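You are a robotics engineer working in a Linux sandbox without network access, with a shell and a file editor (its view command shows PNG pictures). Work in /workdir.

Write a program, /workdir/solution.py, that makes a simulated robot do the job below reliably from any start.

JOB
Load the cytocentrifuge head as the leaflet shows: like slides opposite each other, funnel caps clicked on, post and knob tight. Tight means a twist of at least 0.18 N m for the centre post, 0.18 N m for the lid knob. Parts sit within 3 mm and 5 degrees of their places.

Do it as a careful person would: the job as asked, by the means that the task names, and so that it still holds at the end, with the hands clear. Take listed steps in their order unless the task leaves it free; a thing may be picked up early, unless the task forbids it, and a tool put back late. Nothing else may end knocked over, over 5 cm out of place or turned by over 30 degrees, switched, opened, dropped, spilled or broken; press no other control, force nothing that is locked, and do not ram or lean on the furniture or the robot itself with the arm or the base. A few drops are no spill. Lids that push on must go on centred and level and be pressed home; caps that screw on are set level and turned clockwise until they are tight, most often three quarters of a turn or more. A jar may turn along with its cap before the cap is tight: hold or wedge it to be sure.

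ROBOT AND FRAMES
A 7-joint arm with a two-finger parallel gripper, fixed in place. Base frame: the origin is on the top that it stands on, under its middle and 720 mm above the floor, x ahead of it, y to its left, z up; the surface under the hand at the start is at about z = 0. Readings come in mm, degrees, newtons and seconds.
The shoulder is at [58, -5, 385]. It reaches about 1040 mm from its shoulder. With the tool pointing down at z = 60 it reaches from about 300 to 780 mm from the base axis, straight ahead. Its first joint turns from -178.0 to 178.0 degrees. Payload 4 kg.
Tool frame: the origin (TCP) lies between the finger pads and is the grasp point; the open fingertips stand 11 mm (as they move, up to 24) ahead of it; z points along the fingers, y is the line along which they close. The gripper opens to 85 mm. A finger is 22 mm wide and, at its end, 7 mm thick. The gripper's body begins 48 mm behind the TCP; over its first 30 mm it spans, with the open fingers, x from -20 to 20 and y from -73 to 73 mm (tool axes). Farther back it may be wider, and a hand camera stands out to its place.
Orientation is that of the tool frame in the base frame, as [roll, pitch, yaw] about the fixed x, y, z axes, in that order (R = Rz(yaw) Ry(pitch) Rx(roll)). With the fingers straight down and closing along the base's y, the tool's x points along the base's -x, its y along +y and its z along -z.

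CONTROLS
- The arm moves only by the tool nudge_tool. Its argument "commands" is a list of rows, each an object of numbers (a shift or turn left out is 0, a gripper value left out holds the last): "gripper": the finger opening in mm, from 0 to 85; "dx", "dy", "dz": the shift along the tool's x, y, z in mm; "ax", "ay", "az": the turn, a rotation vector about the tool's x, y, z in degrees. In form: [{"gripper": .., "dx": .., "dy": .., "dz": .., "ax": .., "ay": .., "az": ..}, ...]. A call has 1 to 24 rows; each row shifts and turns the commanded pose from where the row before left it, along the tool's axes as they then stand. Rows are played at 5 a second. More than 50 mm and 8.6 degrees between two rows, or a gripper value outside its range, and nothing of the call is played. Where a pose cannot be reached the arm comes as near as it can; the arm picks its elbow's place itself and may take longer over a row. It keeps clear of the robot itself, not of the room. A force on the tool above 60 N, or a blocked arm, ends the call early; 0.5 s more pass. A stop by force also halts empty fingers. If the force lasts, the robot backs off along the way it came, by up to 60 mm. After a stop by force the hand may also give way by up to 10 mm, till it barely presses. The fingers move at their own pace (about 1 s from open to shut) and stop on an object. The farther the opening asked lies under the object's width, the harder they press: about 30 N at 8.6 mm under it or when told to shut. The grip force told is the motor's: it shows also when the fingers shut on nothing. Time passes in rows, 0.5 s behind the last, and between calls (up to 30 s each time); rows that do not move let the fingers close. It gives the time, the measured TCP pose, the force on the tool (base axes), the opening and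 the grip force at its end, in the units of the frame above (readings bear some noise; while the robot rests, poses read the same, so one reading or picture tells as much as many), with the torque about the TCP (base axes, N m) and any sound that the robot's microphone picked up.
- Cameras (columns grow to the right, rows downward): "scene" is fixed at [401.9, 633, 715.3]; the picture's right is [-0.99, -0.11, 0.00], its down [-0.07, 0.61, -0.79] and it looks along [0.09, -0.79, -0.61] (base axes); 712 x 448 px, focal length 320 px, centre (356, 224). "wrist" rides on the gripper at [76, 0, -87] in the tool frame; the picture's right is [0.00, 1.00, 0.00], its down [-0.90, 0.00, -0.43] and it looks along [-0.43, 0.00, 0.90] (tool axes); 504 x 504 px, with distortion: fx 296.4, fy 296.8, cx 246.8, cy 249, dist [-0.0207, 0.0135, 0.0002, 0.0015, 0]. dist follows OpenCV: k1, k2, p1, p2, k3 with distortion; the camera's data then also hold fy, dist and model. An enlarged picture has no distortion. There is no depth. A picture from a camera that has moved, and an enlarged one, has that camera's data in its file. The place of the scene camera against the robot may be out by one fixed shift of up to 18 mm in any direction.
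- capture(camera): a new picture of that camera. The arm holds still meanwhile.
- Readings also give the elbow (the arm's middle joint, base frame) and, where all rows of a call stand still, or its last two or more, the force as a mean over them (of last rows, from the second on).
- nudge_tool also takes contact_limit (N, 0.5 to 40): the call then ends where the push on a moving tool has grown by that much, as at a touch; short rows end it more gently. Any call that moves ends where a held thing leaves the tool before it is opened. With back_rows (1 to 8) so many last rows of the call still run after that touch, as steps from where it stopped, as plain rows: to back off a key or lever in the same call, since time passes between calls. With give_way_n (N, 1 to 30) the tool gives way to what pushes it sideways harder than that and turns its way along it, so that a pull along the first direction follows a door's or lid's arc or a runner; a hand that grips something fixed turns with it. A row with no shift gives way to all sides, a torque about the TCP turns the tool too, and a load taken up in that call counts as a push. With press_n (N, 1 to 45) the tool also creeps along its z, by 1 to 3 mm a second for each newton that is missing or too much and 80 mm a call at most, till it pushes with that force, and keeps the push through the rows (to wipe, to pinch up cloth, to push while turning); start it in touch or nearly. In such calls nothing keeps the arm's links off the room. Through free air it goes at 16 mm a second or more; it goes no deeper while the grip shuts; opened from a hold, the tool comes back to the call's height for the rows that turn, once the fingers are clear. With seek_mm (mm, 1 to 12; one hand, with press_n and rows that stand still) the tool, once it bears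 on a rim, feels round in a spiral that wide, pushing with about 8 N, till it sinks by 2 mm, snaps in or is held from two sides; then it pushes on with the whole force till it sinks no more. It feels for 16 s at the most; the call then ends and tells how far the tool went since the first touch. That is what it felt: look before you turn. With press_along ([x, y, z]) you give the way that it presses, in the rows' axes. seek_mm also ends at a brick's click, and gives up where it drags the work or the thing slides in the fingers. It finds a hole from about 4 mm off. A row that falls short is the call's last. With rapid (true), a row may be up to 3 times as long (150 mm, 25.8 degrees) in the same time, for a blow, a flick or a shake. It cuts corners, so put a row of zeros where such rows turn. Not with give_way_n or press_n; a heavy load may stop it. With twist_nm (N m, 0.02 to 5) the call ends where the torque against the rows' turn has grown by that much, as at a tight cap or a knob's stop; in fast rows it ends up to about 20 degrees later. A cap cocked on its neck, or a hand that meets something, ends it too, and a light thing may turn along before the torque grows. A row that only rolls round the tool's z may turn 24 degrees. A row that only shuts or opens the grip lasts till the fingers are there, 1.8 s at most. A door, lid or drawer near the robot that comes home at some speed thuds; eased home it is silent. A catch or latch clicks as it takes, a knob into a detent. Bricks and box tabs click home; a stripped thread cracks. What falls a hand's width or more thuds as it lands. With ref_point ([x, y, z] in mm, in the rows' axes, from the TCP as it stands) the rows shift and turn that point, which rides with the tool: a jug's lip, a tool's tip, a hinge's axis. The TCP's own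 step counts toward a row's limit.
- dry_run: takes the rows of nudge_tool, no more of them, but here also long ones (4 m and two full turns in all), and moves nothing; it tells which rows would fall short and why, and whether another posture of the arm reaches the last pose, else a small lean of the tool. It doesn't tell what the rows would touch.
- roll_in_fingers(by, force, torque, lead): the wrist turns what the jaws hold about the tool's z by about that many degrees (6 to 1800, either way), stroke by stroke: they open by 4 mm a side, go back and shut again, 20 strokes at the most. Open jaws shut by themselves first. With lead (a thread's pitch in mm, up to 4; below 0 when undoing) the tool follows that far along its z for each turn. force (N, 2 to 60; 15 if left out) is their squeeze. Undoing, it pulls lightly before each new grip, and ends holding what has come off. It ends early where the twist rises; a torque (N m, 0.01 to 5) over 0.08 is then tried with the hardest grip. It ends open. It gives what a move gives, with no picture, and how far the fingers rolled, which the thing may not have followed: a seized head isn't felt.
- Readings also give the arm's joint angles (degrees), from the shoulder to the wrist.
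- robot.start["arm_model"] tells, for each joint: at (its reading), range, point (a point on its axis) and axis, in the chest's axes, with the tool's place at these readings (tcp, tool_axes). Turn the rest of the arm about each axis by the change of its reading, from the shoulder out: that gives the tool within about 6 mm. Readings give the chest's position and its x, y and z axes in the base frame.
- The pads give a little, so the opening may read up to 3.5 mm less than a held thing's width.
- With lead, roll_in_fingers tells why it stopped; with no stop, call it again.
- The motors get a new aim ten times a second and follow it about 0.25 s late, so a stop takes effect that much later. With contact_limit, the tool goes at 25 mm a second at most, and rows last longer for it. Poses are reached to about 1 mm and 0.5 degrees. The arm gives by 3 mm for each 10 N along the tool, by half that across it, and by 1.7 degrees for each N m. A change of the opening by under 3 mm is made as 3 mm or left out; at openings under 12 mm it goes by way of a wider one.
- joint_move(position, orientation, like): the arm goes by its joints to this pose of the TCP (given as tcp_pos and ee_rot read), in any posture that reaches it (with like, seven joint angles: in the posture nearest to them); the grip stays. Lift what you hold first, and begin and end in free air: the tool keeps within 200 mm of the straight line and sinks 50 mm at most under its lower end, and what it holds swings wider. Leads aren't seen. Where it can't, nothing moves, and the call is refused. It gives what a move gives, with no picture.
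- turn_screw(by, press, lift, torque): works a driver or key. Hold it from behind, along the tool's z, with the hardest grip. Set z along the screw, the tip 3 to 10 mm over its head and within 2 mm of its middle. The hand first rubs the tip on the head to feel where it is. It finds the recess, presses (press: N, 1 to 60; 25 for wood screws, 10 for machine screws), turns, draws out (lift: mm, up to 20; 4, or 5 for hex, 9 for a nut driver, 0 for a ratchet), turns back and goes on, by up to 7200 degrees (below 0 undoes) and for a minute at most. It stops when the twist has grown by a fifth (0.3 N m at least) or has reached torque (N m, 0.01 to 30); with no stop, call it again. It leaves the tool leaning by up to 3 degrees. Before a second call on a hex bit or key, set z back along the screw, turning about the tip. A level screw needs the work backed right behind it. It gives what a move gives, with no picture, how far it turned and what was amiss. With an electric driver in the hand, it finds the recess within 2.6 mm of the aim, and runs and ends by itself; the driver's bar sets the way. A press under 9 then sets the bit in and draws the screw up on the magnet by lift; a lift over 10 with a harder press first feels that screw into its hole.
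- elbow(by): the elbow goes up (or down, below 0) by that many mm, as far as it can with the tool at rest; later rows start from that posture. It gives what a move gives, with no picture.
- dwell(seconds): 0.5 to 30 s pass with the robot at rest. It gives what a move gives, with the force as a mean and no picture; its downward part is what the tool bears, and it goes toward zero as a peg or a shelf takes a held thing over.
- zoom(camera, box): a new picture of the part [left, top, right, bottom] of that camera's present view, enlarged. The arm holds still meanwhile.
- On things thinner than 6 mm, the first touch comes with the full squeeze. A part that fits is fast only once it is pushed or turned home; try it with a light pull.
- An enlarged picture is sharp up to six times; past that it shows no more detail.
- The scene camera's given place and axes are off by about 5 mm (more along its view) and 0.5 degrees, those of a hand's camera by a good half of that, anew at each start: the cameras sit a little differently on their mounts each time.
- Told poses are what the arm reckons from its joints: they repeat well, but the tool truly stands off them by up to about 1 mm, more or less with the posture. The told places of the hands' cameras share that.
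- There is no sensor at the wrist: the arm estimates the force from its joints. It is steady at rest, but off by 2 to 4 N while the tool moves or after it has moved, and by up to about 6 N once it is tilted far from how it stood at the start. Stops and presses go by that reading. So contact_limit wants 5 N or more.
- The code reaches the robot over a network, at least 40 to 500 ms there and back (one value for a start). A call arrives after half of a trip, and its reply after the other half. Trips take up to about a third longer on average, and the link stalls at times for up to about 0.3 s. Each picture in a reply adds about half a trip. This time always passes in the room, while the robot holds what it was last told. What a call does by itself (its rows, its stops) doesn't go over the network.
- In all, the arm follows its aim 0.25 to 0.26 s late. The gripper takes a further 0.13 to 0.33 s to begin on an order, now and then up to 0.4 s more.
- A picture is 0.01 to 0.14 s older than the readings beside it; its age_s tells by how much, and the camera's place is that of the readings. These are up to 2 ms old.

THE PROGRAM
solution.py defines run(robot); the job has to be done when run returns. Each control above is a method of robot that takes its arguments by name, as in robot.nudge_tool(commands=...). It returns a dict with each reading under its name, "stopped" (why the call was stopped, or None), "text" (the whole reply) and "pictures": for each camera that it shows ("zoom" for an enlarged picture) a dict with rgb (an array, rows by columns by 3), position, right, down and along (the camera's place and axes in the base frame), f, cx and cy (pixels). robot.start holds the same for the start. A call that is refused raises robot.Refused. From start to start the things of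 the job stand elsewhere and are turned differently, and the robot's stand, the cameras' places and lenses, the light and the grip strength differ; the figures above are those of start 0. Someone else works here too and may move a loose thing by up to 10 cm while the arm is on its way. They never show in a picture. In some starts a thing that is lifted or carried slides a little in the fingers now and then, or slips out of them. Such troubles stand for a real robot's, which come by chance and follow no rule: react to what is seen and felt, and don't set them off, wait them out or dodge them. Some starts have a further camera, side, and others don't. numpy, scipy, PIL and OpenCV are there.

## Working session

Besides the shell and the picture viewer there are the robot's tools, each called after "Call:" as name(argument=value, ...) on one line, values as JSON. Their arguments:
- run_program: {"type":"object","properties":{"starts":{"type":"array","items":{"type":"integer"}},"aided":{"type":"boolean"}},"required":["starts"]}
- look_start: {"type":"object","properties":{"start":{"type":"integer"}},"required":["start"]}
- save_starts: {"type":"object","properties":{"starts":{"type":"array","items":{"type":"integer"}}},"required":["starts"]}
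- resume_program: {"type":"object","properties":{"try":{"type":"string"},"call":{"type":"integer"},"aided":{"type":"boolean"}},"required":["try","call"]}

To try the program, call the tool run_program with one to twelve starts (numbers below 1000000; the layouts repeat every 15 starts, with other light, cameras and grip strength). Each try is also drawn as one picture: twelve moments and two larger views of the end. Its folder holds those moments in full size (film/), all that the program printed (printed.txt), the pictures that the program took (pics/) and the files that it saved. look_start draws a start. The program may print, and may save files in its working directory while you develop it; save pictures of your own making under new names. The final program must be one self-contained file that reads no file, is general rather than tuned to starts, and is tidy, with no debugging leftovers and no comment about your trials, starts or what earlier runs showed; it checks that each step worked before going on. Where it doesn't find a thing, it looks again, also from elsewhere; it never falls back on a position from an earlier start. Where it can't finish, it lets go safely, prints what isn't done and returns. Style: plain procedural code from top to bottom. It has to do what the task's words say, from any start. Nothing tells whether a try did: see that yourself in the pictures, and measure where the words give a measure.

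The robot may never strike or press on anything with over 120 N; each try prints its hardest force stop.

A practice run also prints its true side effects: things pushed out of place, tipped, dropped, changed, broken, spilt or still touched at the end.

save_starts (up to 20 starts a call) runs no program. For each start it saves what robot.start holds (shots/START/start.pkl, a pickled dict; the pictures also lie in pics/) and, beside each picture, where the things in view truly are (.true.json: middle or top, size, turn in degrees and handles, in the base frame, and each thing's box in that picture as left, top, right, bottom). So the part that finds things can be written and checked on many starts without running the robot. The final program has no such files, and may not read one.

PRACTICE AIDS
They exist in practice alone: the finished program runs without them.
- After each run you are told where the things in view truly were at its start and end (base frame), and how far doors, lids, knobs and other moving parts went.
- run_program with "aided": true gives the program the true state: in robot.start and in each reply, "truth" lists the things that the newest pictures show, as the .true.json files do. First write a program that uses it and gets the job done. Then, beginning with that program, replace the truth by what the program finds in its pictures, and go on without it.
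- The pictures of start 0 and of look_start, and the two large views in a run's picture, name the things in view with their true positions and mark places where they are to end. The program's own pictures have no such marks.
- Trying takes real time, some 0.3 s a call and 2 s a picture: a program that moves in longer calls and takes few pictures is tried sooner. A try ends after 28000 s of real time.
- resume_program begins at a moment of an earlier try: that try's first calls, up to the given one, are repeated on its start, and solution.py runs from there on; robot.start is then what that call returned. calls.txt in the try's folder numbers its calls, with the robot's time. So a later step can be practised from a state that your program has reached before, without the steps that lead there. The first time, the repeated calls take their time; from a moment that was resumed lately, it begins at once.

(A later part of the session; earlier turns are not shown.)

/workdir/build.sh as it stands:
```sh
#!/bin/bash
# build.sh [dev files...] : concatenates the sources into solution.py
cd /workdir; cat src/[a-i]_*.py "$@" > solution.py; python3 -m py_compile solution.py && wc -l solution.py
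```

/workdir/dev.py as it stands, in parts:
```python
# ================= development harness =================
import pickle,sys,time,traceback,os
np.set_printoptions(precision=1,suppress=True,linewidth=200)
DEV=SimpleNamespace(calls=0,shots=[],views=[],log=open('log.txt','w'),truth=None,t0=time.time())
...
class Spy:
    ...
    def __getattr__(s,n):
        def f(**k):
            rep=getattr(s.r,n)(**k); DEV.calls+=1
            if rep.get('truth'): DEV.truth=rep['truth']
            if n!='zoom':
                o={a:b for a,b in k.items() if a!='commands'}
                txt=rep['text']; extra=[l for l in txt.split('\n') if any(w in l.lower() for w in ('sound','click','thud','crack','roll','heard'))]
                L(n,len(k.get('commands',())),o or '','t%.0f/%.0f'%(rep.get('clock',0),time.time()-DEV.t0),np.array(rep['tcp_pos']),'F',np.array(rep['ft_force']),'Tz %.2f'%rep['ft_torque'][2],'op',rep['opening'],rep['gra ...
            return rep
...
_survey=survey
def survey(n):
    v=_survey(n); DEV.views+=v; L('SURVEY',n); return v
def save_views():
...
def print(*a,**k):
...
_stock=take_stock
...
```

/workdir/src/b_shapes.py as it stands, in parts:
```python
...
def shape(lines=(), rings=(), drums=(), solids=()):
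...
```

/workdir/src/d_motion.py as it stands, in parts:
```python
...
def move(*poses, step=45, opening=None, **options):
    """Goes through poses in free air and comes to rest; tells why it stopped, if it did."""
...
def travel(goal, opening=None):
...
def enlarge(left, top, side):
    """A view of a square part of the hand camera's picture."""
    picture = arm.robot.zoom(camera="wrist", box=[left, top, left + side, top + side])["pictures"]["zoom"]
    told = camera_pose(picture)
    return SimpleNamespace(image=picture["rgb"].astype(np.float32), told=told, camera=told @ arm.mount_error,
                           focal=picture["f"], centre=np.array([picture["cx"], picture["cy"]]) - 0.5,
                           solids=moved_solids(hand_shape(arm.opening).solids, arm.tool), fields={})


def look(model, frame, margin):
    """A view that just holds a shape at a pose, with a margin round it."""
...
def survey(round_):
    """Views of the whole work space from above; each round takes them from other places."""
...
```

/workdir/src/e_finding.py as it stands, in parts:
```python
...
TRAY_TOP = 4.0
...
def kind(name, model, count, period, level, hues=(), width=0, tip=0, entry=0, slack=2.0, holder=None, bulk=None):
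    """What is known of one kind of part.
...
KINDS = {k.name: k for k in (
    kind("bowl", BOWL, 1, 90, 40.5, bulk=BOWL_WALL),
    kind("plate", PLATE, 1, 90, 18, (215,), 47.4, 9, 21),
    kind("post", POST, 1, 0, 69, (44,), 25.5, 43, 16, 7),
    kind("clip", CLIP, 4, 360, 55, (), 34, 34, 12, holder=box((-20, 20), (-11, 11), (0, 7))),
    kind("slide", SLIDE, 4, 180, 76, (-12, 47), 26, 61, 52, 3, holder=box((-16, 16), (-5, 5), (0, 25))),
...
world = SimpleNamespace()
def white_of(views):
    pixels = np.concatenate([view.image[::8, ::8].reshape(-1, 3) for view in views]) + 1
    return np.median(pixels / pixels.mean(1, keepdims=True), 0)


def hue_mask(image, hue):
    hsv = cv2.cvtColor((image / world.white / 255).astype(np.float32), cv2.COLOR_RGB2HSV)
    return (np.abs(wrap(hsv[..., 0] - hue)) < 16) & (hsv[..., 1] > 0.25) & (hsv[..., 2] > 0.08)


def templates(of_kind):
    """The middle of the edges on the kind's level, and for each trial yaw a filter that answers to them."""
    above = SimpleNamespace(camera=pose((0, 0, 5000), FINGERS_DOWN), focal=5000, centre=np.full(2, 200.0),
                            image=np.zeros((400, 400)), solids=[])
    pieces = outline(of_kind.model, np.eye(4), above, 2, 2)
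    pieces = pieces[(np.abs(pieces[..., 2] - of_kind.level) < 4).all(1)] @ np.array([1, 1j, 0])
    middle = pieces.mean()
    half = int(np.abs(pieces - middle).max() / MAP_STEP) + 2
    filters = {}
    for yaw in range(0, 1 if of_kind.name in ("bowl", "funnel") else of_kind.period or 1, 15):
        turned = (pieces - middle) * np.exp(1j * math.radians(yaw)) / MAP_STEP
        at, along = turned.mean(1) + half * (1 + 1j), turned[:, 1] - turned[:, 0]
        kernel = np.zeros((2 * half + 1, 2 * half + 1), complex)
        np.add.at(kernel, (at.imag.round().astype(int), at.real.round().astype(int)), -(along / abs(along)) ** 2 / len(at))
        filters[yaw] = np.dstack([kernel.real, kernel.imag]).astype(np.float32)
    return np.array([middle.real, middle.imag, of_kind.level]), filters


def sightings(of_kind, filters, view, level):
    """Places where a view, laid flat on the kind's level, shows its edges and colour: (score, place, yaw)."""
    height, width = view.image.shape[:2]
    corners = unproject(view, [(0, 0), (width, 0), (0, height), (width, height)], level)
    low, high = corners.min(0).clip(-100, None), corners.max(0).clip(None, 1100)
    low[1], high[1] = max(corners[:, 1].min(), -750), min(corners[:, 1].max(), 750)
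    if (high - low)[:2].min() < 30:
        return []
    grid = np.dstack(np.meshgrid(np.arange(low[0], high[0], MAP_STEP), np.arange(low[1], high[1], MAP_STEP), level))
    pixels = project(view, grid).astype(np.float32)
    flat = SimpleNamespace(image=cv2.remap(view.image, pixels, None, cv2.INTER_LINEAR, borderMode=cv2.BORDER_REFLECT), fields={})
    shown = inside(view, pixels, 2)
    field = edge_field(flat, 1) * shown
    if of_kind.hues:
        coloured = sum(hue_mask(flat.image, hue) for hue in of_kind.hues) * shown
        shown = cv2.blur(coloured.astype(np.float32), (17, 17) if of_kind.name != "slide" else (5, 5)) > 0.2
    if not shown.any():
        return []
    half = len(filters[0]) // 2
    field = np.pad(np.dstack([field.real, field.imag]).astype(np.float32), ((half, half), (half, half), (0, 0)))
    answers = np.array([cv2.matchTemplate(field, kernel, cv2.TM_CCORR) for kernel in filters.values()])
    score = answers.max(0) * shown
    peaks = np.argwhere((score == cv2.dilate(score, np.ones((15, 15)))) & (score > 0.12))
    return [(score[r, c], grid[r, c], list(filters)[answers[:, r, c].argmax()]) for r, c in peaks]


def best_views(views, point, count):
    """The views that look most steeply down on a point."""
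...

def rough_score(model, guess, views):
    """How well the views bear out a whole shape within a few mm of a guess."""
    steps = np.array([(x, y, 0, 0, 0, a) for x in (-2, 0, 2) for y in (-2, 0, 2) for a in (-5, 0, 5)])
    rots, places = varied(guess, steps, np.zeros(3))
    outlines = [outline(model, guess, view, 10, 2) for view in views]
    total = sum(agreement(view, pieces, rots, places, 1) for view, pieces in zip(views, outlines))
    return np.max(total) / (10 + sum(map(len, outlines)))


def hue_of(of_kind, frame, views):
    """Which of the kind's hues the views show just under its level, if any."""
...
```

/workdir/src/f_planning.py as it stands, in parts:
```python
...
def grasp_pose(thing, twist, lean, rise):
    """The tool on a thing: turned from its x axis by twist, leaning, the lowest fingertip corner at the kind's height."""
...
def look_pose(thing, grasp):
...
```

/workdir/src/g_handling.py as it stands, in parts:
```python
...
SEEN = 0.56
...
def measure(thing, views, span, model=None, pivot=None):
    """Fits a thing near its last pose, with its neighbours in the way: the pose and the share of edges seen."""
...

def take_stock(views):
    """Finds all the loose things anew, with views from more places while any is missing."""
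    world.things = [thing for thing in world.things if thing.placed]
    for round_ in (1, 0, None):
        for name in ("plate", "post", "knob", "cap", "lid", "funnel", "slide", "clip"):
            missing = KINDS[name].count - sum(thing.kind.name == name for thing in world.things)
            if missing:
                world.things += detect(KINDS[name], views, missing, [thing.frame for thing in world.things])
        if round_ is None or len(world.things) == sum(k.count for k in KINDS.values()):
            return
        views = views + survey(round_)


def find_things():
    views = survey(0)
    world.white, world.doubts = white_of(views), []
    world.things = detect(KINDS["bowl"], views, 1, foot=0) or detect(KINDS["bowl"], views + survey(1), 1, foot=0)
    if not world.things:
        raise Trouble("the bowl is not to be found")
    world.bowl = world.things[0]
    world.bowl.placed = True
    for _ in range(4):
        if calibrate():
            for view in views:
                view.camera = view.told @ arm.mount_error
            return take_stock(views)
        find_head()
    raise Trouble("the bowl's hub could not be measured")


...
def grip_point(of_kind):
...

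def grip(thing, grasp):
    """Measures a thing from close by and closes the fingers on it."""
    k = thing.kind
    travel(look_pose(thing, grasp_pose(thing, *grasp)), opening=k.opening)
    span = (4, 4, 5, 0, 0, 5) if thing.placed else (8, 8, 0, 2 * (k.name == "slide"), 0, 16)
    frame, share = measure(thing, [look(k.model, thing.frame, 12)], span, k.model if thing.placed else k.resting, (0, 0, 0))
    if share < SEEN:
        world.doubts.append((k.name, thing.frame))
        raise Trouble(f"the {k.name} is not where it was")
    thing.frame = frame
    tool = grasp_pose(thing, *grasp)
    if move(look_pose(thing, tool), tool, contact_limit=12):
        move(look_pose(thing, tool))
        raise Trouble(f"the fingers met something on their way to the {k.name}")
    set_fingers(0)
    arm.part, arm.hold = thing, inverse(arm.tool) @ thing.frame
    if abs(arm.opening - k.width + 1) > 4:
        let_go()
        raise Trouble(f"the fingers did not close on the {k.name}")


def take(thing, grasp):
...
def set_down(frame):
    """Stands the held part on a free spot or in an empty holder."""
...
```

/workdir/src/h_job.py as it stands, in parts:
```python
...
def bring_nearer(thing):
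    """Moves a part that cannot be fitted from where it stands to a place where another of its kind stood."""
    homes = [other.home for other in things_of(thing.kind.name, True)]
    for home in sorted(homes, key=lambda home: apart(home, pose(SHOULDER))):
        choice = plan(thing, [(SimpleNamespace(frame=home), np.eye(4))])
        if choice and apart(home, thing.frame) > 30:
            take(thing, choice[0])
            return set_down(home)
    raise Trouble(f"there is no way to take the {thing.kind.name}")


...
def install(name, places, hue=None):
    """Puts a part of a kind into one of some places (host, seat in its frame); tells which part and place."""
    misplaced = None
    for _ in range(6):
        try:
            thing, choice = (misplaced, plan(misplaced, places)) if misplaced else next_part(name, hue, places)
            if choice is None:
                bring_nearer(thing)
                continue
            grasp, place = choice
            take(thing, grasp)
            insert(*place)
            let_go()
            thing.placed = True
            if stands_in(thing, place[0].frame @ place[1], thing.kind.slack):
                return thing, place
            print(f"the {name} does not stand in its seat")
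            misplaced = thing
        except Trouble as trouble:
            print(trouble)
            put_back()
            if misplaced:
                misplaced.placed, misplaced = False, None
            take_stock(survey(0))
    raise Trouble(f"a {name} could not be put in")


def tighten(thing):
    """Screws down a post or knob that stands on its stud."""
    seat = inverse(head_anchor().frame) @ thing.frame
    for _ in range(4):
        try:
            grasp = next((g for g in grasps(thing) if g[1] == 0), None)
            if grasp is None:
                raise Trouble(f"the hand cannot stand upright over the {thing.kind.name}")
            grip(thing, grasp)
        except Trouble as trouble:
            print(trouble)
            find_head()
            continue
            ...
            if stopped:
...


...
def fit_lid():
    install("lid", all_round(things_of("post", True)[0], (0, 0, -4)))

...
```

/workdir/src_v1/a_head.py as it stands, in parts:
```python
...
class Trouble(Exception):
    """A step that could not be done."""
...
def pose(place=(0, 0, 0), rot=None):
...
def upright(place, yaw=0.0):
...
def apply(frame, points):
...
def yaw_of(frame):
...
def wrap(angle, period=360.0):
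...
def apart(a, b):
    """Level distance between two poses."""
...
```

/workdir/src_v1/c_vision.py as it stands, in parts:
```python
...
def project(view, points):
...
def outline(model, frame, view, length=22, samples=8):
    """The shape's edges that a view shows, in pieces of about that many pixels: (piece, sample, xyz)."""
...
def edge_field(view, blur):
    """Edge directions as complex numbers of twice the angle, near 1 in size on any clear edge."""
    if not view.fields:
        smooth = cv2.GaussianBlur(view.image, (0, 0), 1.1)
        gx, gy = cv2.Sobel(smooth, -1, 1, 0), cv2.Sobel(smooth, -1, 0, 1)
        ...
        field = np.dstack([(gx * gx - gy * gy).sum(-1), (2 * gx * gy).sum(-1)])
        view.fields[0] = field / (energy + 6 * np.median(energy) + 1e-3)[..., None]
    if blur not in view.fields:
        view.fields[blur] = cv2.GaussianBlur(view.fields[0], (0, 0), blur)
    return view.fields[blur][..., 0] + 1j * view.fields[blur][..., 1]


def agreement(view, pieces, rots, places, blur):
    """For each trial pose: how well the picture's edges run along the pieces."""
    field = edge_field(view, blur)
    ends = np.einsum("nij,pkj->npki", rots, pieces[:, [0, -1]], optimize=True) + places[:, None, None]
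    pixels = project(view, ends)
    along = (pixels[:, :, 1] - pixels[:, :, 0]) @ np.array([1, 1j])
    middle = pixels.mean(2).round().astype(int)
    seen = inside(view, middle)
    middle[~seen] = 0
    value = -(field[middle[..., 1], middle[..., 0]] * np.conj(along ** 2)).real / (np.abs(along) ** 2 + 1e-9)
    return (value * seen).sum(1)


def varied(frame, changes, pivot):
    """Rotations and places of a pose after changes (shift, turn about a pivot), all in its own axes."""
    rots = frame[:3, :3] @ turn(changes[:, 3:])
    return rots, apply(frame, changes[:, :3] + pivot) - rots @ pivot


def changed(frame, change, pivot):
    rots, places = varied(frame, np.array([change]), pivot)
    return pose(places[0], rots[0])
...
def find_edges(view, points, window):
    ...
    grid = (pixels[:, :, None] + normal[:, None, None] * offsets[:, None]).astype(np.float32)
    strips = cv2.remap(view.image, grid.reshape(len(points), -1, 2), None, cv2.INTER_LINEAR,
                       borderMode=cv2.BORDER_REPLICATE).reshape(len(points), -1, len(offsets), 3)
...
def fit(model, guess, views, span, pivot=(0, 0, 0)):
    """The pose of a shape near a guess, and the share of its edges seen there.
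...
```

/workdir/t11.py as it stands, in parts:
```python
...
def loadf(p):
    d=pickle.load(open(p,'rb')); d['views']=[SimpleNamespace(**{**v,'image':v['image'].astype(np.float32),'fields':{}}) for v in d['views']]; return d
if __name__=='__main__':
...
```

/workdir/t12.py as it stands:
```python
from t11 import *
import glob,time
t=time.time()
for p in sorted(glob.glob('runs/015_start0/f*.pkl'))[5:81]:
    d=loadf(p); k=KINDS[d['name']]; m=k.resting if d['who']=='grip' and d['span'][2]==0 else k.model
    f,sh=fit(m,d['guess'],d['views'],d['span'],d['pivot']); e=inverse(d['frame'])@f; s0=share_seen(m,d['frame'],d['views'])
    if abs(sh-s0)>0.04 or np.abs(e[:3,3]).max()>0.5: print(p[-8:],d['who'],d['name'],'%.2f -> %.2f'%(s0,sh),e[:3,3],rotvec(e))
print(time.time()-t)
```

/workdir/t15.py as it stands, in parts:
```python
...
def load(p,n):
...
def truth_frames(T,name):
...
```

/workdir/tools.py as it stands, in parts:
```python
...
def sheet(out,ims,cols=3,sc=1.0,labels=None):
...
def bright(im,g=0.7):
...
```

```bash
cd /workdir; cat > t16.py <<'E'
from t15 import *
from tools import sheet,bright
ims=[]
for p,n,name,xy in (('runs/016_start1/survey.pkl',1,'slide',(489,174)),('runs/016_start1/survey.pkl',1,'clip',(532,218)),('runs/016_start2/survey.pkl',2,'slide',(402,178)),('runs/016_start3/survey.pkl',3,'slide',(488,171))):
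    views,T=load(p,n); world.white=white_of(views); k=KINDS[name]
    f=min(truth_frames(T,name),key=lambda f:apart(f,pose((*xy,0))))
    middle,filters=templates(k); P=apply(f,middle)
    seen=sorted((s+(i,) for i,view in enumerate(views) for s in sightings(k,filters,view,4+k.level)),key=lambda s:-s[0])
    print(name,len(seen),[(r,'%.2f'%s[0],(s[1]-P)[:2].round(),s[2],s[3]) for r,s in enumerate(seen) if np.linalg.norm(s[1]-P)<9])
    near=best_views(views,P,3); g,sh=fit(k.resting,f,near,(5,5,0,0,0,20),middle); print('  rough',rough_score(k.resting,f,near),'fit',sh,(g-f)[:2,3],['%.2f'%fit(k.resting,f,[v],(5,5,0,0,0,20),middle)[1] for v in near],hue_of(k,g,near) if k.hues else '')
    for v in (near+near)[:3]:
        c=project(v,apply(f,(0,0,40))).astype(int); im=cv2.getRectSubPix(bright(v.image),(130,130),(float(c[0]),float(c[1]))); im=cv2.resize(im,None,fx=2,fy=2,interpolation=cv2.INTER_CUBIC)
        for q in project(v,apply(f,outline(k.resting,f,v)))[:,::4].reshape(-1,2): cv2.circle(im,tuple(((q-c+64.5)*2+0.5).round().astype(int)),0,(0,255,0),-1)
        ims.append(im)
sheet('a',ims,6,1)
E
python t16.py
```

```text
slide 250 [(88, '0.84', array([ 3., -3.]), 135, 8), (127, '0.77', array([2., 1.]), 135, 7)]
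  rough 0.48281628499495344 fit 0.4444444444444444 [ 2.59 -0.44] ['0.75', '0.33'] -12
clip 2320 [(29, '0.61', array([7., 5.]), 315, 8), (336, '0.49', array([-2.,  3.]), 135, 7)]
  rough 0.6347781083759114 fit 0.9428571428571428 [-0.25  0.65] ['0.88', '1.00'] 
slide 249 [(41, '0.87', array([ 5., -5.]), 135, 14), (103, '0.77', array([2., 9.]), 120, 7), (163, '0.66', array([-5.,  7.]), 135, 17)]
  rough 0.46559187418106535 fit 0.8148148148148148 [0.93 0.82] ['0.58', '0.67', '0.42'] -12
slide 202 [(66, '0.81', array([ 4., -4.]), 135, 8), (132, '0.64', array([ 2., -1.]), 135, 7)]
  rough 0.4839859028802601 fit 0.5 [1.51 1.04] ['0.58', '0.33'] -12
```

View /workdir/v/a.png

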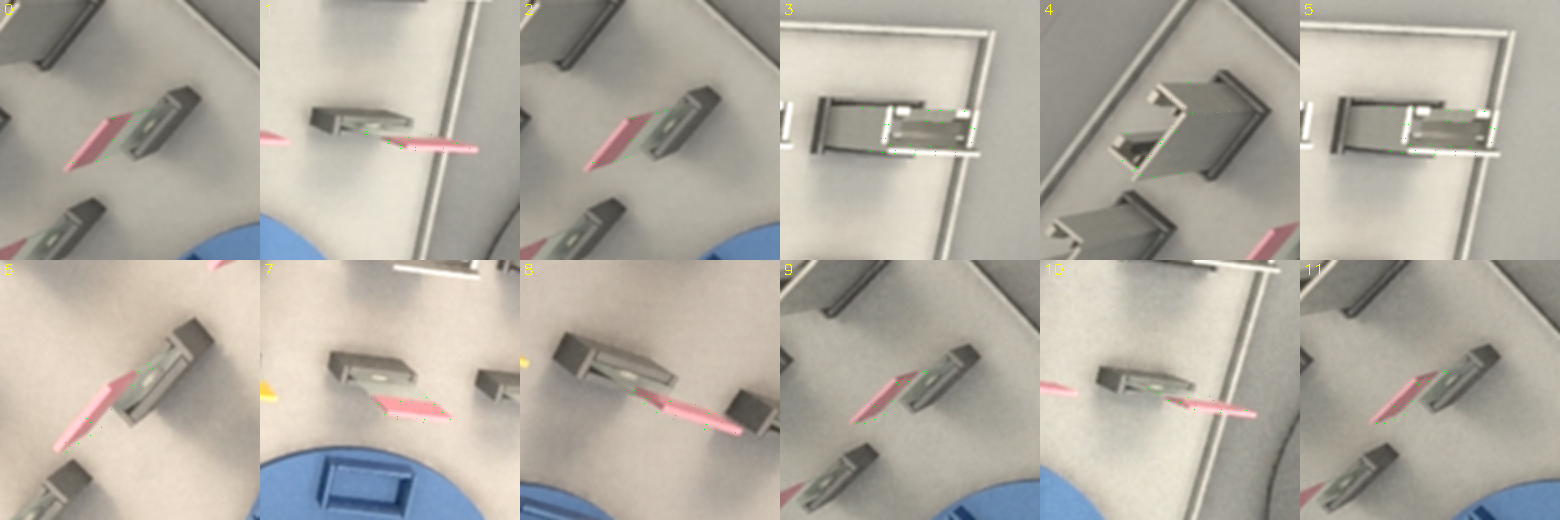

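```bash
cd /workdir; python - <<'E'
s=open('src/e_finding.py').read()
i=s.index('def rough_score')
s=s[:i]+'''def colour_shares(of_kind, rots, places, views):
    """For each of the kind's hues and each trial pose: the share of spots just under its level that show it."""
    spots = np.array([(x * of_kind.width, 0, of_kind.level - z) for x in (-0.4, -0.2, 0, 0.2, 0.4) for z in (2, 6, 10)])
    points = np.einsum("nij,pj->npi", rots, spots) + places[:, None]
    colours = np.hstack([cv2.remap(view.image, project(view, points).astype(np.float32), None, cv2.INTER_LINEAR)
                         for view in views])
    return np.array([hue_mask(colours, hue).mean(1) for hue in of_kind.hues])


def rough_fit(of_kind, guess, views):
    """The pose within a few mm of a guess that the views bear out best, and its score."""
    steps = np.array([(x, y, 0, 0, 0, a) for x in range(-8, 9, 2) for y in range(-8, 9, 2) for a in (-6, 0, 6)])
    rots, places = varied(guess, steps, np.zeros(3))
    outlines = [outline(of_kind.resting, guess, view, 12, 2) for view in views]
    score = sum(agreement(view, pieces, rots, places, 1) for view, pieces in zip(views, outlines))
    score = score / (10 + sum(map(len, outlines)))
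    if of_kind.hues:
        score = score + colour_shares(of_kind, rots, places, views).max(0) / 2
    return score.max(), pose(places[score.argmax()], rots[score.argmax()])


def candidates(of_kind, views, taken, foot):
    """Rough poses where a thing of a kind may stand, the likeliest first, each with the views that show it."""
    middle, filters = templates(of_kind)
    seen = [s for view in views for s in sightings(of_kind, filters, view, foot + of_kind.level)]
    tried, guesses = [], []
    for _, place, yaw in sorted(seen, key=lambda s: -s[0]):
        yaws = {"bowl": (-30, 0, 30), "funnel": range(0, 360, 20), "clip": (yaw, yaw + 180)}.get(of_kind.name, (yaw,))
        if len(guesses) * len(yaws) > 400:
            break
        if any(apart(pose(place), other) < 30 for other in taken) or any(
                np.linalg.norm(place - other) < 7 and abs(wrap(yaw - turned, 180)) < 8 for other, turned in tried):
            continue
        tried.append((place, yaw))
        near = best_views(views, place, 3)
        if near:
            trials = [rough_fit(of_kind, upright(place, trial) @ pose(-middle), near) for trial in yaws]
            guesses.append((*max(trials, key=lambda trial: trial[0]), near))
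    return [(guess, middle, near) for _, guess, near in sorted(guesses, key=lambda g: -g[0])]


def detect(of_kind, views, count, taken=(), foot=TRAY_TOP):
    """Up to so many standing things of a kind, the surest first, away from the poses that are taken."""
    found, tries = [], 0
    for guess, middle, near in candidates(of_kind, views, taken, foot):
        if tries >= 2 * count + 4 or sum(thing.share > 0.85 for thing in found) >= count:
            break
        if any(apart(guess, thing.frame) < 24 and thing.share > 0.7 for thing in found):
            continue
        tries += 1
        frame, share = fit(of_kind.resting, guess, near, (3, 3, 0, 0, 0, 15 * bool(of_kind.period)), middle)
        hue = None
        if of_kind.hues:
            colours = colour_shares(of_kind, frame[None, :3, :3], frame[None, :3, 3], near)[:, 0]
            share, hue = (share + colours.max()) / 2, of_kind.hues[colours.argmax()]
        if share > 0.5:
            share -= 0.25 * sum(name == of_kind.name and apart(frame, at) < 7 for name, at in world.doubts)
            found.append(SimpleNamespace(kind=of_kind, frame=frame, home=frame, share=share, hue=hue, placed=False))
    found.sort(key=lambda thing: -thing.share)
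    return [thing for i, thing in enumerate(found) if all(apart(thing.frame, other.frame) > 24 for other in found[:i])][:count]
'''
open('src/e_finding.py','w').write(s)
E
./build.sh; (python t15.py slide,clip 015 016 > o1.txt & python t15.py slide,clip 008 > o2.txt; wait); cat o1.txt o2.txt
```

```text
1284 solution.py
runs/015_start0/survey.pkl 18
    slide 10s 0.97(1 y1) | 0.96(1 y1) | 0.94(2 y-3) | 0.86(1 y-5)
    clip 20s 0.96(2 y-0) | 0.89(1 y0) | 0.86(0 y-1) | 0.77(1 y-0)
runs/015_start6/survey.pkl 18
    slide 8s 1.00(0 y1) | 1.00(0 y-0) | 0.98(0 y0) | 0.91(1 y-0)
    clip 23s 0.96(1 y-0) | 0.84(1 y-0) | 0.83(1 y-1) | 0.78(0 y-1)
runs/016_start0/survey.pkl 18
    slide 9s 0.98(1 y-0) | 0.97(1 y0) | 0.96(1 y1) | 0.93(1 y0)
    clip 24s 0.93(2 y-0) | 0.84(0 y-0) | 0.81(1 y-0) | 0.79(1 y-0)
runs/016_start1/survey.pkl 18
    slide 10s 0.94(1 y-2) | 0.93(1 y1) | 0.83(2 y-1) | 0.66 FALSE@226,188 MISS@489,174
    clip 17s 1.00(2 y180) | 0.94(1 y-0) | 0.91(0 y-0) | 0.85(1 y0)
runs/016_start2/survey.pkl 18
    slide 7s 0.98(1 y-1) | 0.91(1 y2) | 0.91(1 y-0) | 0.82(1 y-3)
    clip 15s 1.00(1 y-1) | 0.93(1 y1) | 0.89(0 y-0) | 0.85(0 y-0)
runs/016_start3/survey.pkl 18
    slide 7s 0.92(4 y-1) | 0.84(1 y-1) | 0.78(3 y-1) | 0.71(3 y-9)
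    clip 22s 0.94(2 y2) | 0.85(2 y0) | 0.80(2 y-180) | 0.73 FALSE@401,403 MISS@442,317
runs/008_start11/data.pkl 18
    slide 9s 0.98(7 y3) | 0.94(7 y3) | 0.77 FALSE@492,180 | 0.75 FALSE@442,225
    clip 18s 0.90(6 y-0) | 0.88(5 y1) | 0.78(5 y-0) | 0.77(5 y-1)
runs/008_start12/data.pkl 18
    slide 11s 0.92(6 y-1) | 0.91(5 y-1) | 0.82(5 y1) | 0.75(5 y-3)
    clip 19s 0.86(4 y-1) | 0.84(4 y-1) | 0.82(4 y-1) | 0.81(3 y-0)
runs/008_start14/data.pkl 18
    slide 9s 0.81(4 y-0) | 0.77(3 y-2) | 0.73(3 y-4) | 0.72 FALSE@181,177 MISS@450,135
    clip 20s 0.88(5 y0) | 0.80 FALSE@726,-437 | 0.68 FALSE@387,-407 | 0.58 FALSE@383,41 MISS@496,177 MISS@448,228 MISS@401,280
runs/008_start4/data.pkl 18
    slide 10s 0.86(3 y-1) | 0.82(2 y-2) | 0.78(7 y-5) | 0.62(4 y-1)
    clip 18s 1.00(3 y0) | 0.82(2 y-0) | 0.79(2 y-1) | 0.75 FALSE@685,-39 MISS@672,0
runs/008_start6/data.pkl 18
    slide 7s 1.00(0 y2) | 0.93(2 y0) | 0.92(2 y0) | 0.89(4 y1)
    clip 16s 0.87(1 y0) | 0.83(1 y-1) | 0.59 FALSE@663,-342 | 0.58(2 y-0) MISS@366,244
runs/008_start8/data.pkl 18
    slide 7s 0.93(4 y-0) | 0.93(6 y2) | 0.78 FALSE@190,157 | 0.74(4 y-5) MISS@354,241
    clip 19s 0.97(3 y0) | 0.79 FALSE@565,-384 | 0.78(3 y-1) | 0.76(4 y-4) MISS@498,189
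```

```bash
cd /workdir; cat > t17.py <<'E'
from t11 import *
import glob
for p in sorted(glob.glob('runs/016*/f0[1-9]*.pkl')):
    d=loadf(p)
    if d['who']!='grip' or d['name'] not in('clip','funnel'): continue
    k=KINDS[d['name']]; o=[]
    for a in ((0,180) if k.name=='clip' else (0,-25,25,60)):
        g=d['frame']@pose(grip_point(k))@upright((0,0,0),a)@pose(-grip_point(k))
        f,s=fit(k.resting,g,d['views'],d['span'],grip_point(k)*(1,1,0)); o.append('%.2f(y%.0f)'%(s,wrap(yaw_of(f)-yaw_of(d['frame']))))
    print(p[9:],k.name,*o)
E
python t17.py
```

```text
start0/f016.pkl clip 0.95(y0) 0.46(y180)
start0/f021.pkl clip 0.92(y-0) 0.58(y-180)
start0/f027.pkl clip 0.89(y-0) 0.49(y-180)
start0/f033.pkl clip 0.91(y-0) 0.61(y180)
start0/f060.pkl funnel 0.94(y-0) 0.92(y-1) 0.94(y0) 0.65(y62)
start0/f065.pkl funnel 0.92(y0) 0.67(y-17) 0.64(y22) 0.71(y63)
start0/f070.pkl funnel 0.93(y0) 0.70(y-25) 0.67(y26) 0.68(y58)
start0/f075.pkl funnel 0.98(y-0) 0.84(y-3) 0.70(y4) 0.78(y62)
start0/f077.pkl funnel 0.93(y0) 0.67(y-24) 0.66(y23) 0.71(y57)
start1/f016.pkl clip 0.91(y-0) 0.55(y-179)
start1/f021.pkl clip 0.93(y0) 0.49(y-179)
start1/f026.pkl clip 0.96(y0) 0.41(y-180)
start1/f031.pkl clip 0.89(y-0) 0.55(y180)
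start1/f059.pkl funnel 0.91(y0) 0.94(y-0) 0.52(y7) 0.65(y75)
start1/f065.pkl funnel 0.90(y1) 0.81(y-0) 0.53(y29) 0.55(y48)
start1/f070.pkl funnel 1.00(y-0) 1.00(y-0) 1.00(y0) 0.62(y65)
start1/f072.pkl funnel 0.85(y-1) 0.62(y-3) 0.60(y8) 0.55(y49)
start1/f077.pkl funnel 0.93(y0) 0.74(y-10) 0.74(y16) 0.84(y61)
start1/f079.pkl funnel 0.86(y-1) 0.61(y-6) 0.60(y22) 0.57(y53)
start2/f016.pkl clip 0.96(y-0) 0.58(y180)
start2/f021.pkl clip 0.91(y-0) 0.58(y180)
start2/f027.pkl clip 0.88(y0) 0.55(y-180)
start2/f032.pkl clip 0.93(y0) 0.59(y180)
start2/f060.pkl funnel 0.99(y0) 0.84(y-1) 0.99(y0) 0.60(y63)
start2/f065.pkl funnel 0.91(y0) 0.68(y-9) 0.64(y8) 0.66(y62)
start2/f070.pkl funnel 0.80(y1) 0.61(y-26) 0.62(y24) 0.55(y56)
start2/f075.pkl funnel 0.94(y-0) 0.79(y-4) 0.71(y4) 0.64(y61)
start2/f078.pkl funnel 0.83(y0) 0.74(y-2) 0.64(y30) 0.64(y59)
start3/f016.pkl clip 0.91(y-0) 0.53(y180)
start3/f021.pkl clip 0.88(y-0) 0.59(y-180)
start3/f027.pkl clip 0.89(y0) 0.59(y180)
start3/f032.pkl clip 0.93(y0) 0.51(y-179)
start3/f059.pkl funnel 0.89(y0) 0.80(y-1) 0.69(y2) 0.71(y62)
start3/f064.pkl funnel 0.78(y-0) 0.59(y-24) 0.63(y23) 0.58(y50)
start3/f069.pkl funnel 0.97(y0) 0.77(y-4) 0.69(y5) 0.73(y62)
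start3/f072.pkl funnel 0.78(y-0) 0.63(y-28) 0.58(y19) 0.58(y55)
start3/f077.pkl funnel 0.99(y0) 0.99(y0) 0.80(y15) 0.82(y63)
start3/f079.pkl funnel 0.76(y-0) 0.59(y-28) 0.61(y23) 0.61(y55)
```

```bash
cd /workdir; free -g | head -2; df -h . | tail -1; du -sh runs/016_start0; python - <<'E'
s=open('src/g_handling.py').read()
i=s.index('def grip(thing, grasp)'); j=s.index('    tool = grasp_pose(thing, *grasp)\n    if move(look_pose')
s=s[:i]+'''def inspect(thing, grasp):
    """Measures a thing from just behind a grasp; tells whether it is turned about as the grasp supposes."""
    k, before = thing.kind, thing.frame
    travel(look_pose(thing, grasp_pose(thing, *grasp)), opening=k.opening)
    view, pivot = look(k.model, before, 12), grip_point(k) * (1, 1, 0)
    span = (4, 4, 5, 0, 0, 5) if thing.placed else (8, 8, 0, 2 * (k.name == "slide"), 0, 14)
    fits = []
    for yaw in (0,) if thing.placed else {"clip": (0, 180), "funnel": (0, -20, 20)}.get(k.name, (0,)):
        thing.frame = changed(before, (0, 0, 0, 0, 0, yaw), pivot)
        fits.append(measure(thing, [view], span, k.model if thing.placed else k.resting, pivot))
    frame, share = max(fits, key=lambda result: result[1])
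    thing.frame = frame if share > SEEN else before
    if share <= SEEN:
        world.doubts.append((k.name, before))
        raise Trouble(f"the {k.name} is not where it was")
    return abs(wrap(yaw_of(frame) - yaw_of(before))) < 12


def grip(thing, grasp):
    """Closes the fingers on a thing that has just been inspected."""
    k = thing.kind
'''+s[j:]
open('src/g_handling.py','w').write(s)
s=open('src/h_job.py').read()
s=s.replace('''            take(thing, choice[0])
            return set_down(home)
''','''            if inspect(thing, choice[0]):
                take(thing, choice[0])
                set_down(home)
            return
    world.doubts.append((thing.kind.name, thing.frame))
''')
s=s.replace('''    for _ in range(6):
        try:
            thing, choice''','''    for attempt in range(9):
        try:
            thing, choice''')
s=s.replace('''            grasp, place = choice
            take(thing, grasp)
''','''            grasp, place = choice
            if not inspect(thing, grasp):
                continue
            take(thing, grasp)
''')
s=s.replace("take_stock(survey(0))","take_stock(survey(attempt % 2), attempt % 2)")
s=s.replace('''            grip(thing, grasp)
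        except''','''            inspect(thing, grasp)
            grip(thing, grasp)
        except''')
s=s.replace("(0, 0, -4)))","(0, 0, -4.3)))")
open('src/h_job.py','w').write(s)
s=open('src/g_handling.py').read()
s=s.replace('''def take_stock(views):
    """Finds all the loose things anew, with views from more places while any is missing."""''','''def take_stock(views, round_):
    """Finds all the loose things anew in the views of one survey, and takes the other survey if any is missing."""''')
s=s.replace('''    for round_ in (1, 0, None):
''','''    for last in (False, True):
''')
s=s.replace('''        if round_ is None or len(''','''        if last or len(''').replace("views = views + survey(round_)","views = views + survey(1 - round_)").replace("return take_stock(views)","return take_stock(views, 0)")
open('src/g_handling.py','w').write(s)
s=open('src/e_finding.py').read()
s=s.replace("tries >= 2 * count + 4","tries >= 3 * count + 6")
open('src/e_finding.py','w').write(s)
s=open('dev.py').read()
s=s.replace("def take_stock(views):\n    _stock(views)","def take_stock(views,r):\n    _stock(views,r)")
s=s.replace("'op',rep['opening'],rep['grasp_force'],","'op',rep['opening'],rep['grasp_force'],'J',np.array(rep['joint angles']).round().astype(int),")
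open('dev.py','w').write(s)
E
./build.sh dev.py; python -c "import solution"; rm -f log.txt; rm -rf runs/01[0-4]*/pics
```

```text
               total        used        free      shared  buff/cache   available
Mem:               3           0           3           0           0           3
/dev/vda        252G  3.2G   78G   4% /
266M	runs/016_start0
1390 solution.py
```

```bash
cd /workdir; ./build.sh; cat > t18.py <<'E'
from t15 import *
import resource
print(resource.getrusage(0).ru_maxrss/1024)
d=pickle.load(open('runs/016_start3/survey.pkl','rb'))[:38]
views=[SimpleNamespace(**dict(v,image=v['image'].astype(np.float32),fields={})) for v in d]; del d
world.white=white_of(views); world.doubts=[]; world.things=[]
S.survey=lambda n:[]
t=time.time(); c=time.process_time(); take_stock(views,0); print(time.time()-t,time.process_time()-c,resource.getrusage(0).ru_maxrss/1024)
print(*['%s%s y%.0f %.2f;'%(t.kind.name,t.frame[:2,3].round(),yaw_of(t.frame),t.share) for t in world.things if not t.placed])
E
python t18.py; free -m; ps aux --sort=-rss | head -5 | cut -c1-150
```

```text
1301 solution.py
92.3984375
116.36929631233215 161.76505110899998 706.3515625
plate[354. 130.] y41 0.79; post[216. 210.] y0 0.77; knob[288. 272.] y0 1.00; cap[ 680. -116.] y-6 1.00; cap[718. -74.] y6 1.00; cap[ 602. -200.] y-6 1.00; cap[ 641. -158.] y6 1.00; lid[ 764. -253.] y0 0.91; funnel[825. -77.] y137 1.00; funnel[774. -30.] y138 1.00; funnel[ 876. -124.] y137 0.98; funnel[ 928. -172.] y138 0.94; slide[489. 170.] y127 0.97; slide[396. 275.] y129 0.93; slide[352. 324.] y138 0.80; slide[446. 220.] y125 0.79; clip[396. 367.] y132 0.86; clip[444. 315.] y131 0.84; clip[489. 262.] y132 0.84; clip[534. 209.] y132 0.69;
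               total        used        free      shared  buff/cache   available
Mem:            3984         348        3391          13         471        3636
Swap:              0           0           0
USER       PID %CPU %MEM    VSZ   RSS TTY      STAT START   TIME COMMAND
root         1  0.3  0.3  65504 13104 ?        S<Ll Jan02   2:02 /process_api --firecracker-init --addr 0.0.0.0:2024 --max-ws-buffer-size 32768 --bloc
agent      450  0.0  0.1   6092  5120 ?        Ss   Jan02   0:00 bash /dev/fd/3
agent     4492  0.0  0.1   7112  4220 ?        R    07:42   0:00 ps aux --sort=-rss
```

```bash
cd /workdir; python - <<'E'
s=open('src/c_vision.py').read()
s=s.replace('''    """Edge directions as complex numbers of twice the angle, near 1 in size on any clear edge."""''','''    """Edge directions as the cosine and sine of twice the angle, near 1 in size on any clear edge."""''')
s=s.replace("smooth = cv2.GaussianBlur(view.image, (0, 0), 1.1)","smooth = cv2.GaussianBlur(view.image.astype(np.float32), (0, 0), 1.1)")
s=s.replace("view.fields[0] = field / (energy + 6 * np.median(energy) + 1e-3)[..., None]","view.fields[0] = (field / (energy + 6 * np.median(energy[::2, ::2]) + 1e-3)[..., None]).astype(np.float16)")
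s=s.replace("view.fields[blur] = cv2.GaussianBlur(view.fields[0], (0, 0), blur)\n    return view.fields[blur][..., 0] + 1j * view.fields[blur][..., 1]","view.fields[blur] = cv2.GaussianBlur(view.fields[0].astype(np.float32), (0, 0), blur).astype(np.float16)\n    return view.fields[blur]")
i=s.index('def agreement'); j=s.index('def varied')
s=s[:i]+'''def agreement(view, pieces, rots, places, blur):
    """For each trial pose: how well the picture's edges run along the pieces."""
    if len(pieces) == 0:
        return np.zeros(len(rots))
    height, width = view.image.shape[:2]
    axes = view.camera[:3, :3].T
    to_camera = np.dstack([axes @ rots, (places - view.camera[:3, 3]) @ axes.T]).astype(np.float32)
    ends = np.vstack([np.concatenate([pieces[:, 0], pieces[:, -1]]).T, np.ones(2 * len(pieces))]).astype(np.float32)
    x, y, z = (to_camera[:, axis] @ ends for axis in range(3))
    scale = np.float32(view.focal) / np.maximum(z, 1)
    (u0, u1), (v0, v1) = np.hsplit(x * scale, 2), np.hsplit(y * scale, 2)
    column = ((u0 + u1) / 2 + float(view.centre[0])).round().astype(int)
    row = ((v0 + v1) / 2 + float(view.centre[1])).round().astype(int)
    seen = (column >= 0) & (column < width) & (row >= 0) & (row < height)
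    field = edge_field(view, blur).reshape(-1, 2).take((row * width + column) * seen, axis=0).astype(np.float32)
    du, dv = u1 - u0, v1 - v0
    value = (field[..., 0] * (dv * dv - du * du) - field[..., 1] * 2 * du * dv) / (du * du + dv * dv + 1e-9)
    return (value * seen).sum(1)


'''+s[j:]
s=s.replace("strips = cv2.remap(view.image, grid.reshape(len(points), -1, 2), None, cv2.INTER_LINEAR,","strips = cv2.remap(view.image.astype(np.float32), grid.reshape(len(points), -1, 2), None, cv2.INTER_LINEAR,")
open('src/c_vision.py','w').write(s)
s=open('src/d_motion.py').read()
s=s.replace('image=picture["rgb"].astype(np.float32), told','image=np.array(picture["rgb"], np.uint8), told')
open('src/d_motion.py','w').write(s)
s=open('src/e_finding.py').read()
s=s.replace("for view in views]) + 1\n","for view in views]) + 1.0\n")
s=s.replace("hsv = cv2.cvtColor((image / world.white / 255).astype(np.float32), cv2.COLOR_RGB2HSV)","hsv = cv2.cvtColor(image / (255 * world.white).astype(np.float32), cv2.COLOR_RGB2HSV)")
s=s.replace("    field = edge_field(flat, 1) * shown\n","    field = edge_field(flat, 1).astype(np.float32) * shown[..., None]\n")
s=s.replace("    field = np.pad(np.dstack([field.real, field.imag]).astype(np.float32), ((half, half), (half, half), (0, 0)))","    field = np.pad(field, ((half, half), (half, half), (0, 0)))")
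open('src/e_finding.py','w').write(s)
E
./build.sh; sed -i "s/image=v\['image'\].astype(np.float32),/image=v['image'],/; s/'image':v\['image'\].astype(np.float32),//" t18.py t15.py t11.py; sed -i 's/^t=time.time(); c=time.process_time(); take_stock(views,0);/import cProfile,pstats; pr=cProfile.Profile(); t=time.time(); c=time.process_time(); pr.runcall(take_stock,views,0); pstats.Stats(pr).sort_stats("tottime").print_stats(14);/' t18.py; OMP_NUM_THREADS=1 OPENBLAS_NUM_THREADS=1 python t18.py | cut -c1-900 | grep -v '^$'
```

```text
1308 solution.py
92.5390625
         9660752 function calls (9659581 primitive calls) in 81.163 seconds
   Ordered by: internal time
   List reduced from 403 to 14 due to restriction <14>
   ncalls  tottime  percall  cumtime  percall filename:lineno(function)
     1497   30.951    0.021   30.951    0.021 {matchTemplate}
   317363    8.110    0.000    8.110    0.000 {method 'reduce' of 'numpy.ufunc' objects}
     6160    4.747    0.001   19.071    0.003 /workdir/solution.py:238(outline)
     6152    4.046    0.001    8.586    0.001 /workdir/solution.py:283(agreement)
     6160    4.012    0.001    6.485    0.001 /workdir/solution.py:226(hidden)
    67173    3.424    0.000    3.424    0.000 /workdir/solution.py:209(project)
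    47598    2.583    0.000    2.583    0.000 {method 'astype' of 'numpy.ndarray' objects}
     6456    1.532    0.000    8.740    0.001 /workdir/solution.py:270(edge_field)
      768    1.253    0.002    1.253    0.002 {GaussianBlur}
    37561    1.247    0.000    2.897    0.000 /workdir/solution.py:255(<genexpr>)
     2835    0.963    0.000    0.963    0.000 {remap}
    51114    0.812    0.000    1.937    0.000 /workdir/solution.py:221(inside)
     1090    0.788    0.001    1.623    0.001 /workdir/solution.py:644(hue_mask)
81.66725730895996 82.439002901 489.515625
plate[354. 130.] y41 0.79; post[216. 210.] y0 0.77; knob[288. 272.] y0 1.00; cap[ 680. -116.] y-6 1.00; cap[718. -74.] y6 1.00; cap[ 602. -200.] y-6 1.00; cap[ 641. -158.] y6 1.00; lid[ 764. -253.] y0 0.91; funnel[825. -77.] y137 1.00; funnel[774. -30.] y138 1.00; funnel[ 876. -124.] y137 0.98; funnel[ 928. -172.] y138 0.94; slide[489. 170.] y127 0.93; slide[396. 275.] y129 0.85; slide[445. 220.] y125 0.82; slide[352. 324.] y138 0.80; clip[396. 367.] y132 0.86; clip[444. 315.] y130 0.84; clip[489. 262.] y132 0.84; clip[534. 209.] y131 0.69;
```

```bash
cd /workdir; python - <<'E'
s=open('src/e_finding.py').read()
s=s.replace('else of_kind.period or 1, 15):','else min(of_kind.period, 180) or 1, 15):')
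s=s.replace('''    low, high = corners.min(0).clip(-100, None), corners.max(0).clip(None, 1100)
    low[1], high[1] = max(corners[:, 1].min(), -750), min(corners[:, 1].max(), 750)
    if (high - low)[:2].min() < 30:
''','''    low = np.max([corners.min(0)[:2], view.camera[:2, 3] - 450, (-100, -750)], 0)
    high = np.min([corners.max(0)[:2], view.camera[:2, 3] + 450, (1100, 750)], 0)
    if (high - low).min() < 30:
''')
open('src/e_finding.py','w').write(s)
s=open('dev.py').read()
s=s.replace("v=_survey(n); DEV.views+=v;","v=_survey(n); DEV.views+=v if len(DEV.views)<38 else [];")
s=s.replace("    _stock(views,r); save_views()\n","    _stock(views,r); save_views()\n    for v in DEV.views: v.fields.clear()\n")
s=s.replace("import pickle,sys,time,traceback,os","import pickle,sys,time,traceback,os\ncv2.setNumThreads(1)")
open('dev.py','w').write(s)
E
./build.sh; sed -i 's/\[:38\]/[:18]/' t18.py;  OMP_NUM_THREADS=1 OPENBLAS_NUM_THREADS=1 python t18.py | cut -c1-900 | grep -v '^$' | tail -2; export OMP_NUM_THREADS=1 OPENBLAS_NUM_THREADS=1; (python t15.py slide,clip 015 016 > o1.txt & python t15.py slide,clip 008 > o2.txt; wait); cat o1.txt o2.txt | grep -E "FALSE|MISS|180|runs"; python t12.py
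```

```text
1308 solution.py
44.0237774848938 44.36075365 294.21875
plate[353. 130.] y41 0.83; post[217. 210.] y-6 0.76; knob[288. 272.] y0 1.00; cap[718. -74.] y0 1.00; cap[ 680. -116.] y-6 1.00; cap[ 641. -158.] y-6 1.00; cap[ 603. -200.] y0 0.95; lid[ 764. -252.] y0 0.94; funnel[774. -30.] y140 1.00; funnel[824. -77.] y137 1.00; funnel[ 927. -172.] y137 1.00; funnel[ 876. -124.] y137 1.00; slide[353. 326.] y130 0.92; slide[397. 278.] y130 0.89; slide[443. 222.] y130 0.84; slide[490. 170.] y122 0.71; clip[490. 263.] y133 0.94; clip[536. 210.] y133 0.94; clip[ 352. -334.] y121 0.82; clip[398. 370.] y-49 0.80;
runs/015_start0/survey.pkl 18
    clip 9s 0.96(2 y-0) | 0.89(1 y0) | 0.86(0 y-1) | 0.82 FALSE@307,-375 MISS@391,266
runs/015_start6/survey.pkl 18
runs/016_start0/survey.pkl 18
    clip 11s 0.93(2 y0) | 0.82 FALSE@729,-27 | 0.81(0 y-0) | 0.81(1 y-0) MISS@391,266
runs/016_start1/survey.pkl 18
    slide 7s 0.94(1 y-1) | 0.93(1 y1) | 0.83(2 y-1) | 0.73 FALSE@19,-16 MISS@489,174
runs/016_start2/survey.pkl 18
runs/016_start3/survey.pkl 18
    clip 9s 0.94(2 y2) | 0.94(2 y2) | 0.82 FALSE@352,-334 | 0.80(2 y-180) MISS@442,317
runs/008_start11/data.pkl 18
    slide 6s 0.98(7 y3) | 0.94(7 y3) | 0.81 FALSE@492,180 | 0.75 FALSE@442,225
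runs/008_start12/data.pkl 18
runs/008_start14/data.pkl 18
    slide 6s 0.81(4 y-0) | 0.77(3 y-2) | 0.73(3 y-4) | 0.72 FALSE@184,168 MISS@450,135
    clip 12s 0.88(5 y0) | 0.77(4 y-1) | 0.70 FALSE@713,-434 | 0.65 FALSE@387,-407 MISS@448,228 MISS@401,280
runs/008_start4/data.pkl 18
    clip 9s 1.00(3 y0) | 0.79(2 y-1) | 0.78 FALSE@680,-9 | 0.74(3 y-0) MISS@672,0
runs/008_start6/data.pkl 18
    clip 11s 0.87(1 y0) | 0.83(1 y-1) | 0.69 FALSE@317,341 | 0.59 FALSE@579,-365 MISS@414,193 MISS@366,244
runs/008_start8/data.pkl 18
    slide 7s 0.93(4 y-0) | 0.93(6 y2) | 0.80(5 y-6) | 0.78 FALSE@190,157 MISS@354,241
    clip 9s 0.97(3 y0) | 0.82 FALSE@742,-27 | 0.79(3 y-1) | 0.78(3 y-1) MISS@448,238
f078.pkl stands_in funnel 0.21 -> 0.76 [-4.69 -5.55 -9.83] [ 0.    0.   19.63]
f079.pkl grip funnel 0.27 -> 0.80 [ -4.3   -6.76 -11.62] [ 0.    0.   21.01]
f080.pkl grip funnel 0.75 -> 0.63 [ 1.18 -0.76 -1.43] [ 0.    0.   -3.14]
17.979888200759888
```

```bash
cd /workdir; cat > t16.py <<'E'
from t15 import *
from tools import sheet,bright
ims=[]
for p,n in (('runs/016_start0/survey.pkl',0),('runs/016_start3/survey.pkl',3),('runs/008_start14/data.pkl',14)):
    views,T=load(p,n); world.white=white_of(views); k=KINDS['clip']; world.doubts=[]
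    taken=[f for o in N if o!='clip' for f in truth_frames(T,o)]; F=truth_frames(T,'clip')
    C=candidates(k,views,taken,4); print(p,len(C),[[i for i,c in enumerate(C) if apart(c[0],f)<6][:3] for f in F]); m=0
    for i,(g,mid,near) in enumerate(C[:14]):
        f,sh=fit(k.resting,g,near,(3,3,0,0,0,15),mid); ok=min(apart(f,t) for t in F)<8
        print('  ',i,ok,'%.2f'%sh,f[:2,3].round(),[len(outline(k.resting,f,v)) for v in near])
        if not ok and m<6:
            m+=1; v=near[0]
            c=project(v,apply(f,(0,0,40))).astype(int); im=cv2.getRectSubPix(bright(v.image),(110,110),(float(c[0]),float(c[1]))); im=cv2.resize(im,None,fx=2,fy=2,interpolation=cv2.INTER_CUBIC)
            for q in project(v,apply(f,outline(k.resting,f,v)))[:,::2].reshape(-1,2): cv2.circle(im,tuple(((q-c+54.5)*2+0.5).round().astype(int)),0,(0,255,0),-1)
            ims.append(im)
sheet('a',ims,6,1)
E
python t16.py
```

```text
runs/016_start0/survey.pkl 201 [[1], [0], [3], [4]]
   0 True 0.81 [440. 216.] [24, 16, 18]
   1 True 0.81 [489. 166.] [20, 17]
   2 False 0.55 [ 331. -216.] [28, 28, 20]
   3 True 0.79 [390. 266.] [9, 17, 22]
   4 True 0.93 [341. 316.] [10, 10, 7]
   5 False 0.67 [378.  27.] [31, 31, 24]
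   6 False 0.45 [ 677. -359.] [11, 11]
   7 False 0.71 [ 486. -511.] [17]
   8 False 0.58 [ 310. -375.] [12, 12]
   9 False 0.50 [ 353. -367.] [13, 13]
   10 False 0.65 [ 480. -517.] [17]
   11 False 0.51 [612.  61.] [15, 22]
   12 False 0.55 [ 285. -403.] [22]
   13 False 0.82 [729. -27.] [11, 11]
runs/016_start3/survey.pkl 201 [[5], [7], [9], [0]]
   0 True 0.80 [398. 370.] [10, 10]
   1 False 0.58 [ 383. -375.] [13, 13]
   2 False 0.72 [ 379. -370.] [13, 12]
   3 False 0.64 [ 332. -307.] [11, 11]
   4 False 0.48 [412.  71.] [24, 31, 24]
   5 True 0.94 [536. 210.] [17, 15]
   6 False 0.51 [413.  71.] [24, 31, 24]
   7 True 0.94 [490. 263.] [18, 16]
   8 False 0.82 [ 352. -334.] [11, 11]
   9 True 0.79 [443. 314.] [6, 11, 11]
   10 False 0.43 [ 277. -284.] [31, 31, 24]
   11 False 0.47 [363.  10.] [31, 31, 23]
   12 False 0.50 [ 390. -433.] [18, 18]
   13 False 0.44 [ 412. -417.] [17, 17]
runs/008_start14/data.pkl 201 [[17, 29], [12], [11], [2]]
   0 False 0.65 [ 387. -407.] [17, 17]
   1 False 0.53 [ 347. -401.] [17, 17]
   2 True 0.88 [355. 336.] [17, 17, 9]
   3 False 0.53 [ 347. -401.] [17, 17]
   4 False 0.58 [383.  41.] [28, 28, 16]
   5 False 0.65 [ 398. -383.] [17, 17]
   6 False 0.60 [381.  44.] [31, 31, 21]
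   7 False 0.36 [ 669. -351.] [11, 11]
   8 False 0.35 [ 396. -396.] [17, 17]
   9 False 0.40 [ 395. -460.] [25, 25]
   10 False 0.50 [349. 377.] [17, 17]
   11 True 0.62 [405. 279.] [25, 17]
   12 True 0.64 [449. 233.] [25, 17]
   13 False 0.70 [ 713. -434.] [13, 14]
```

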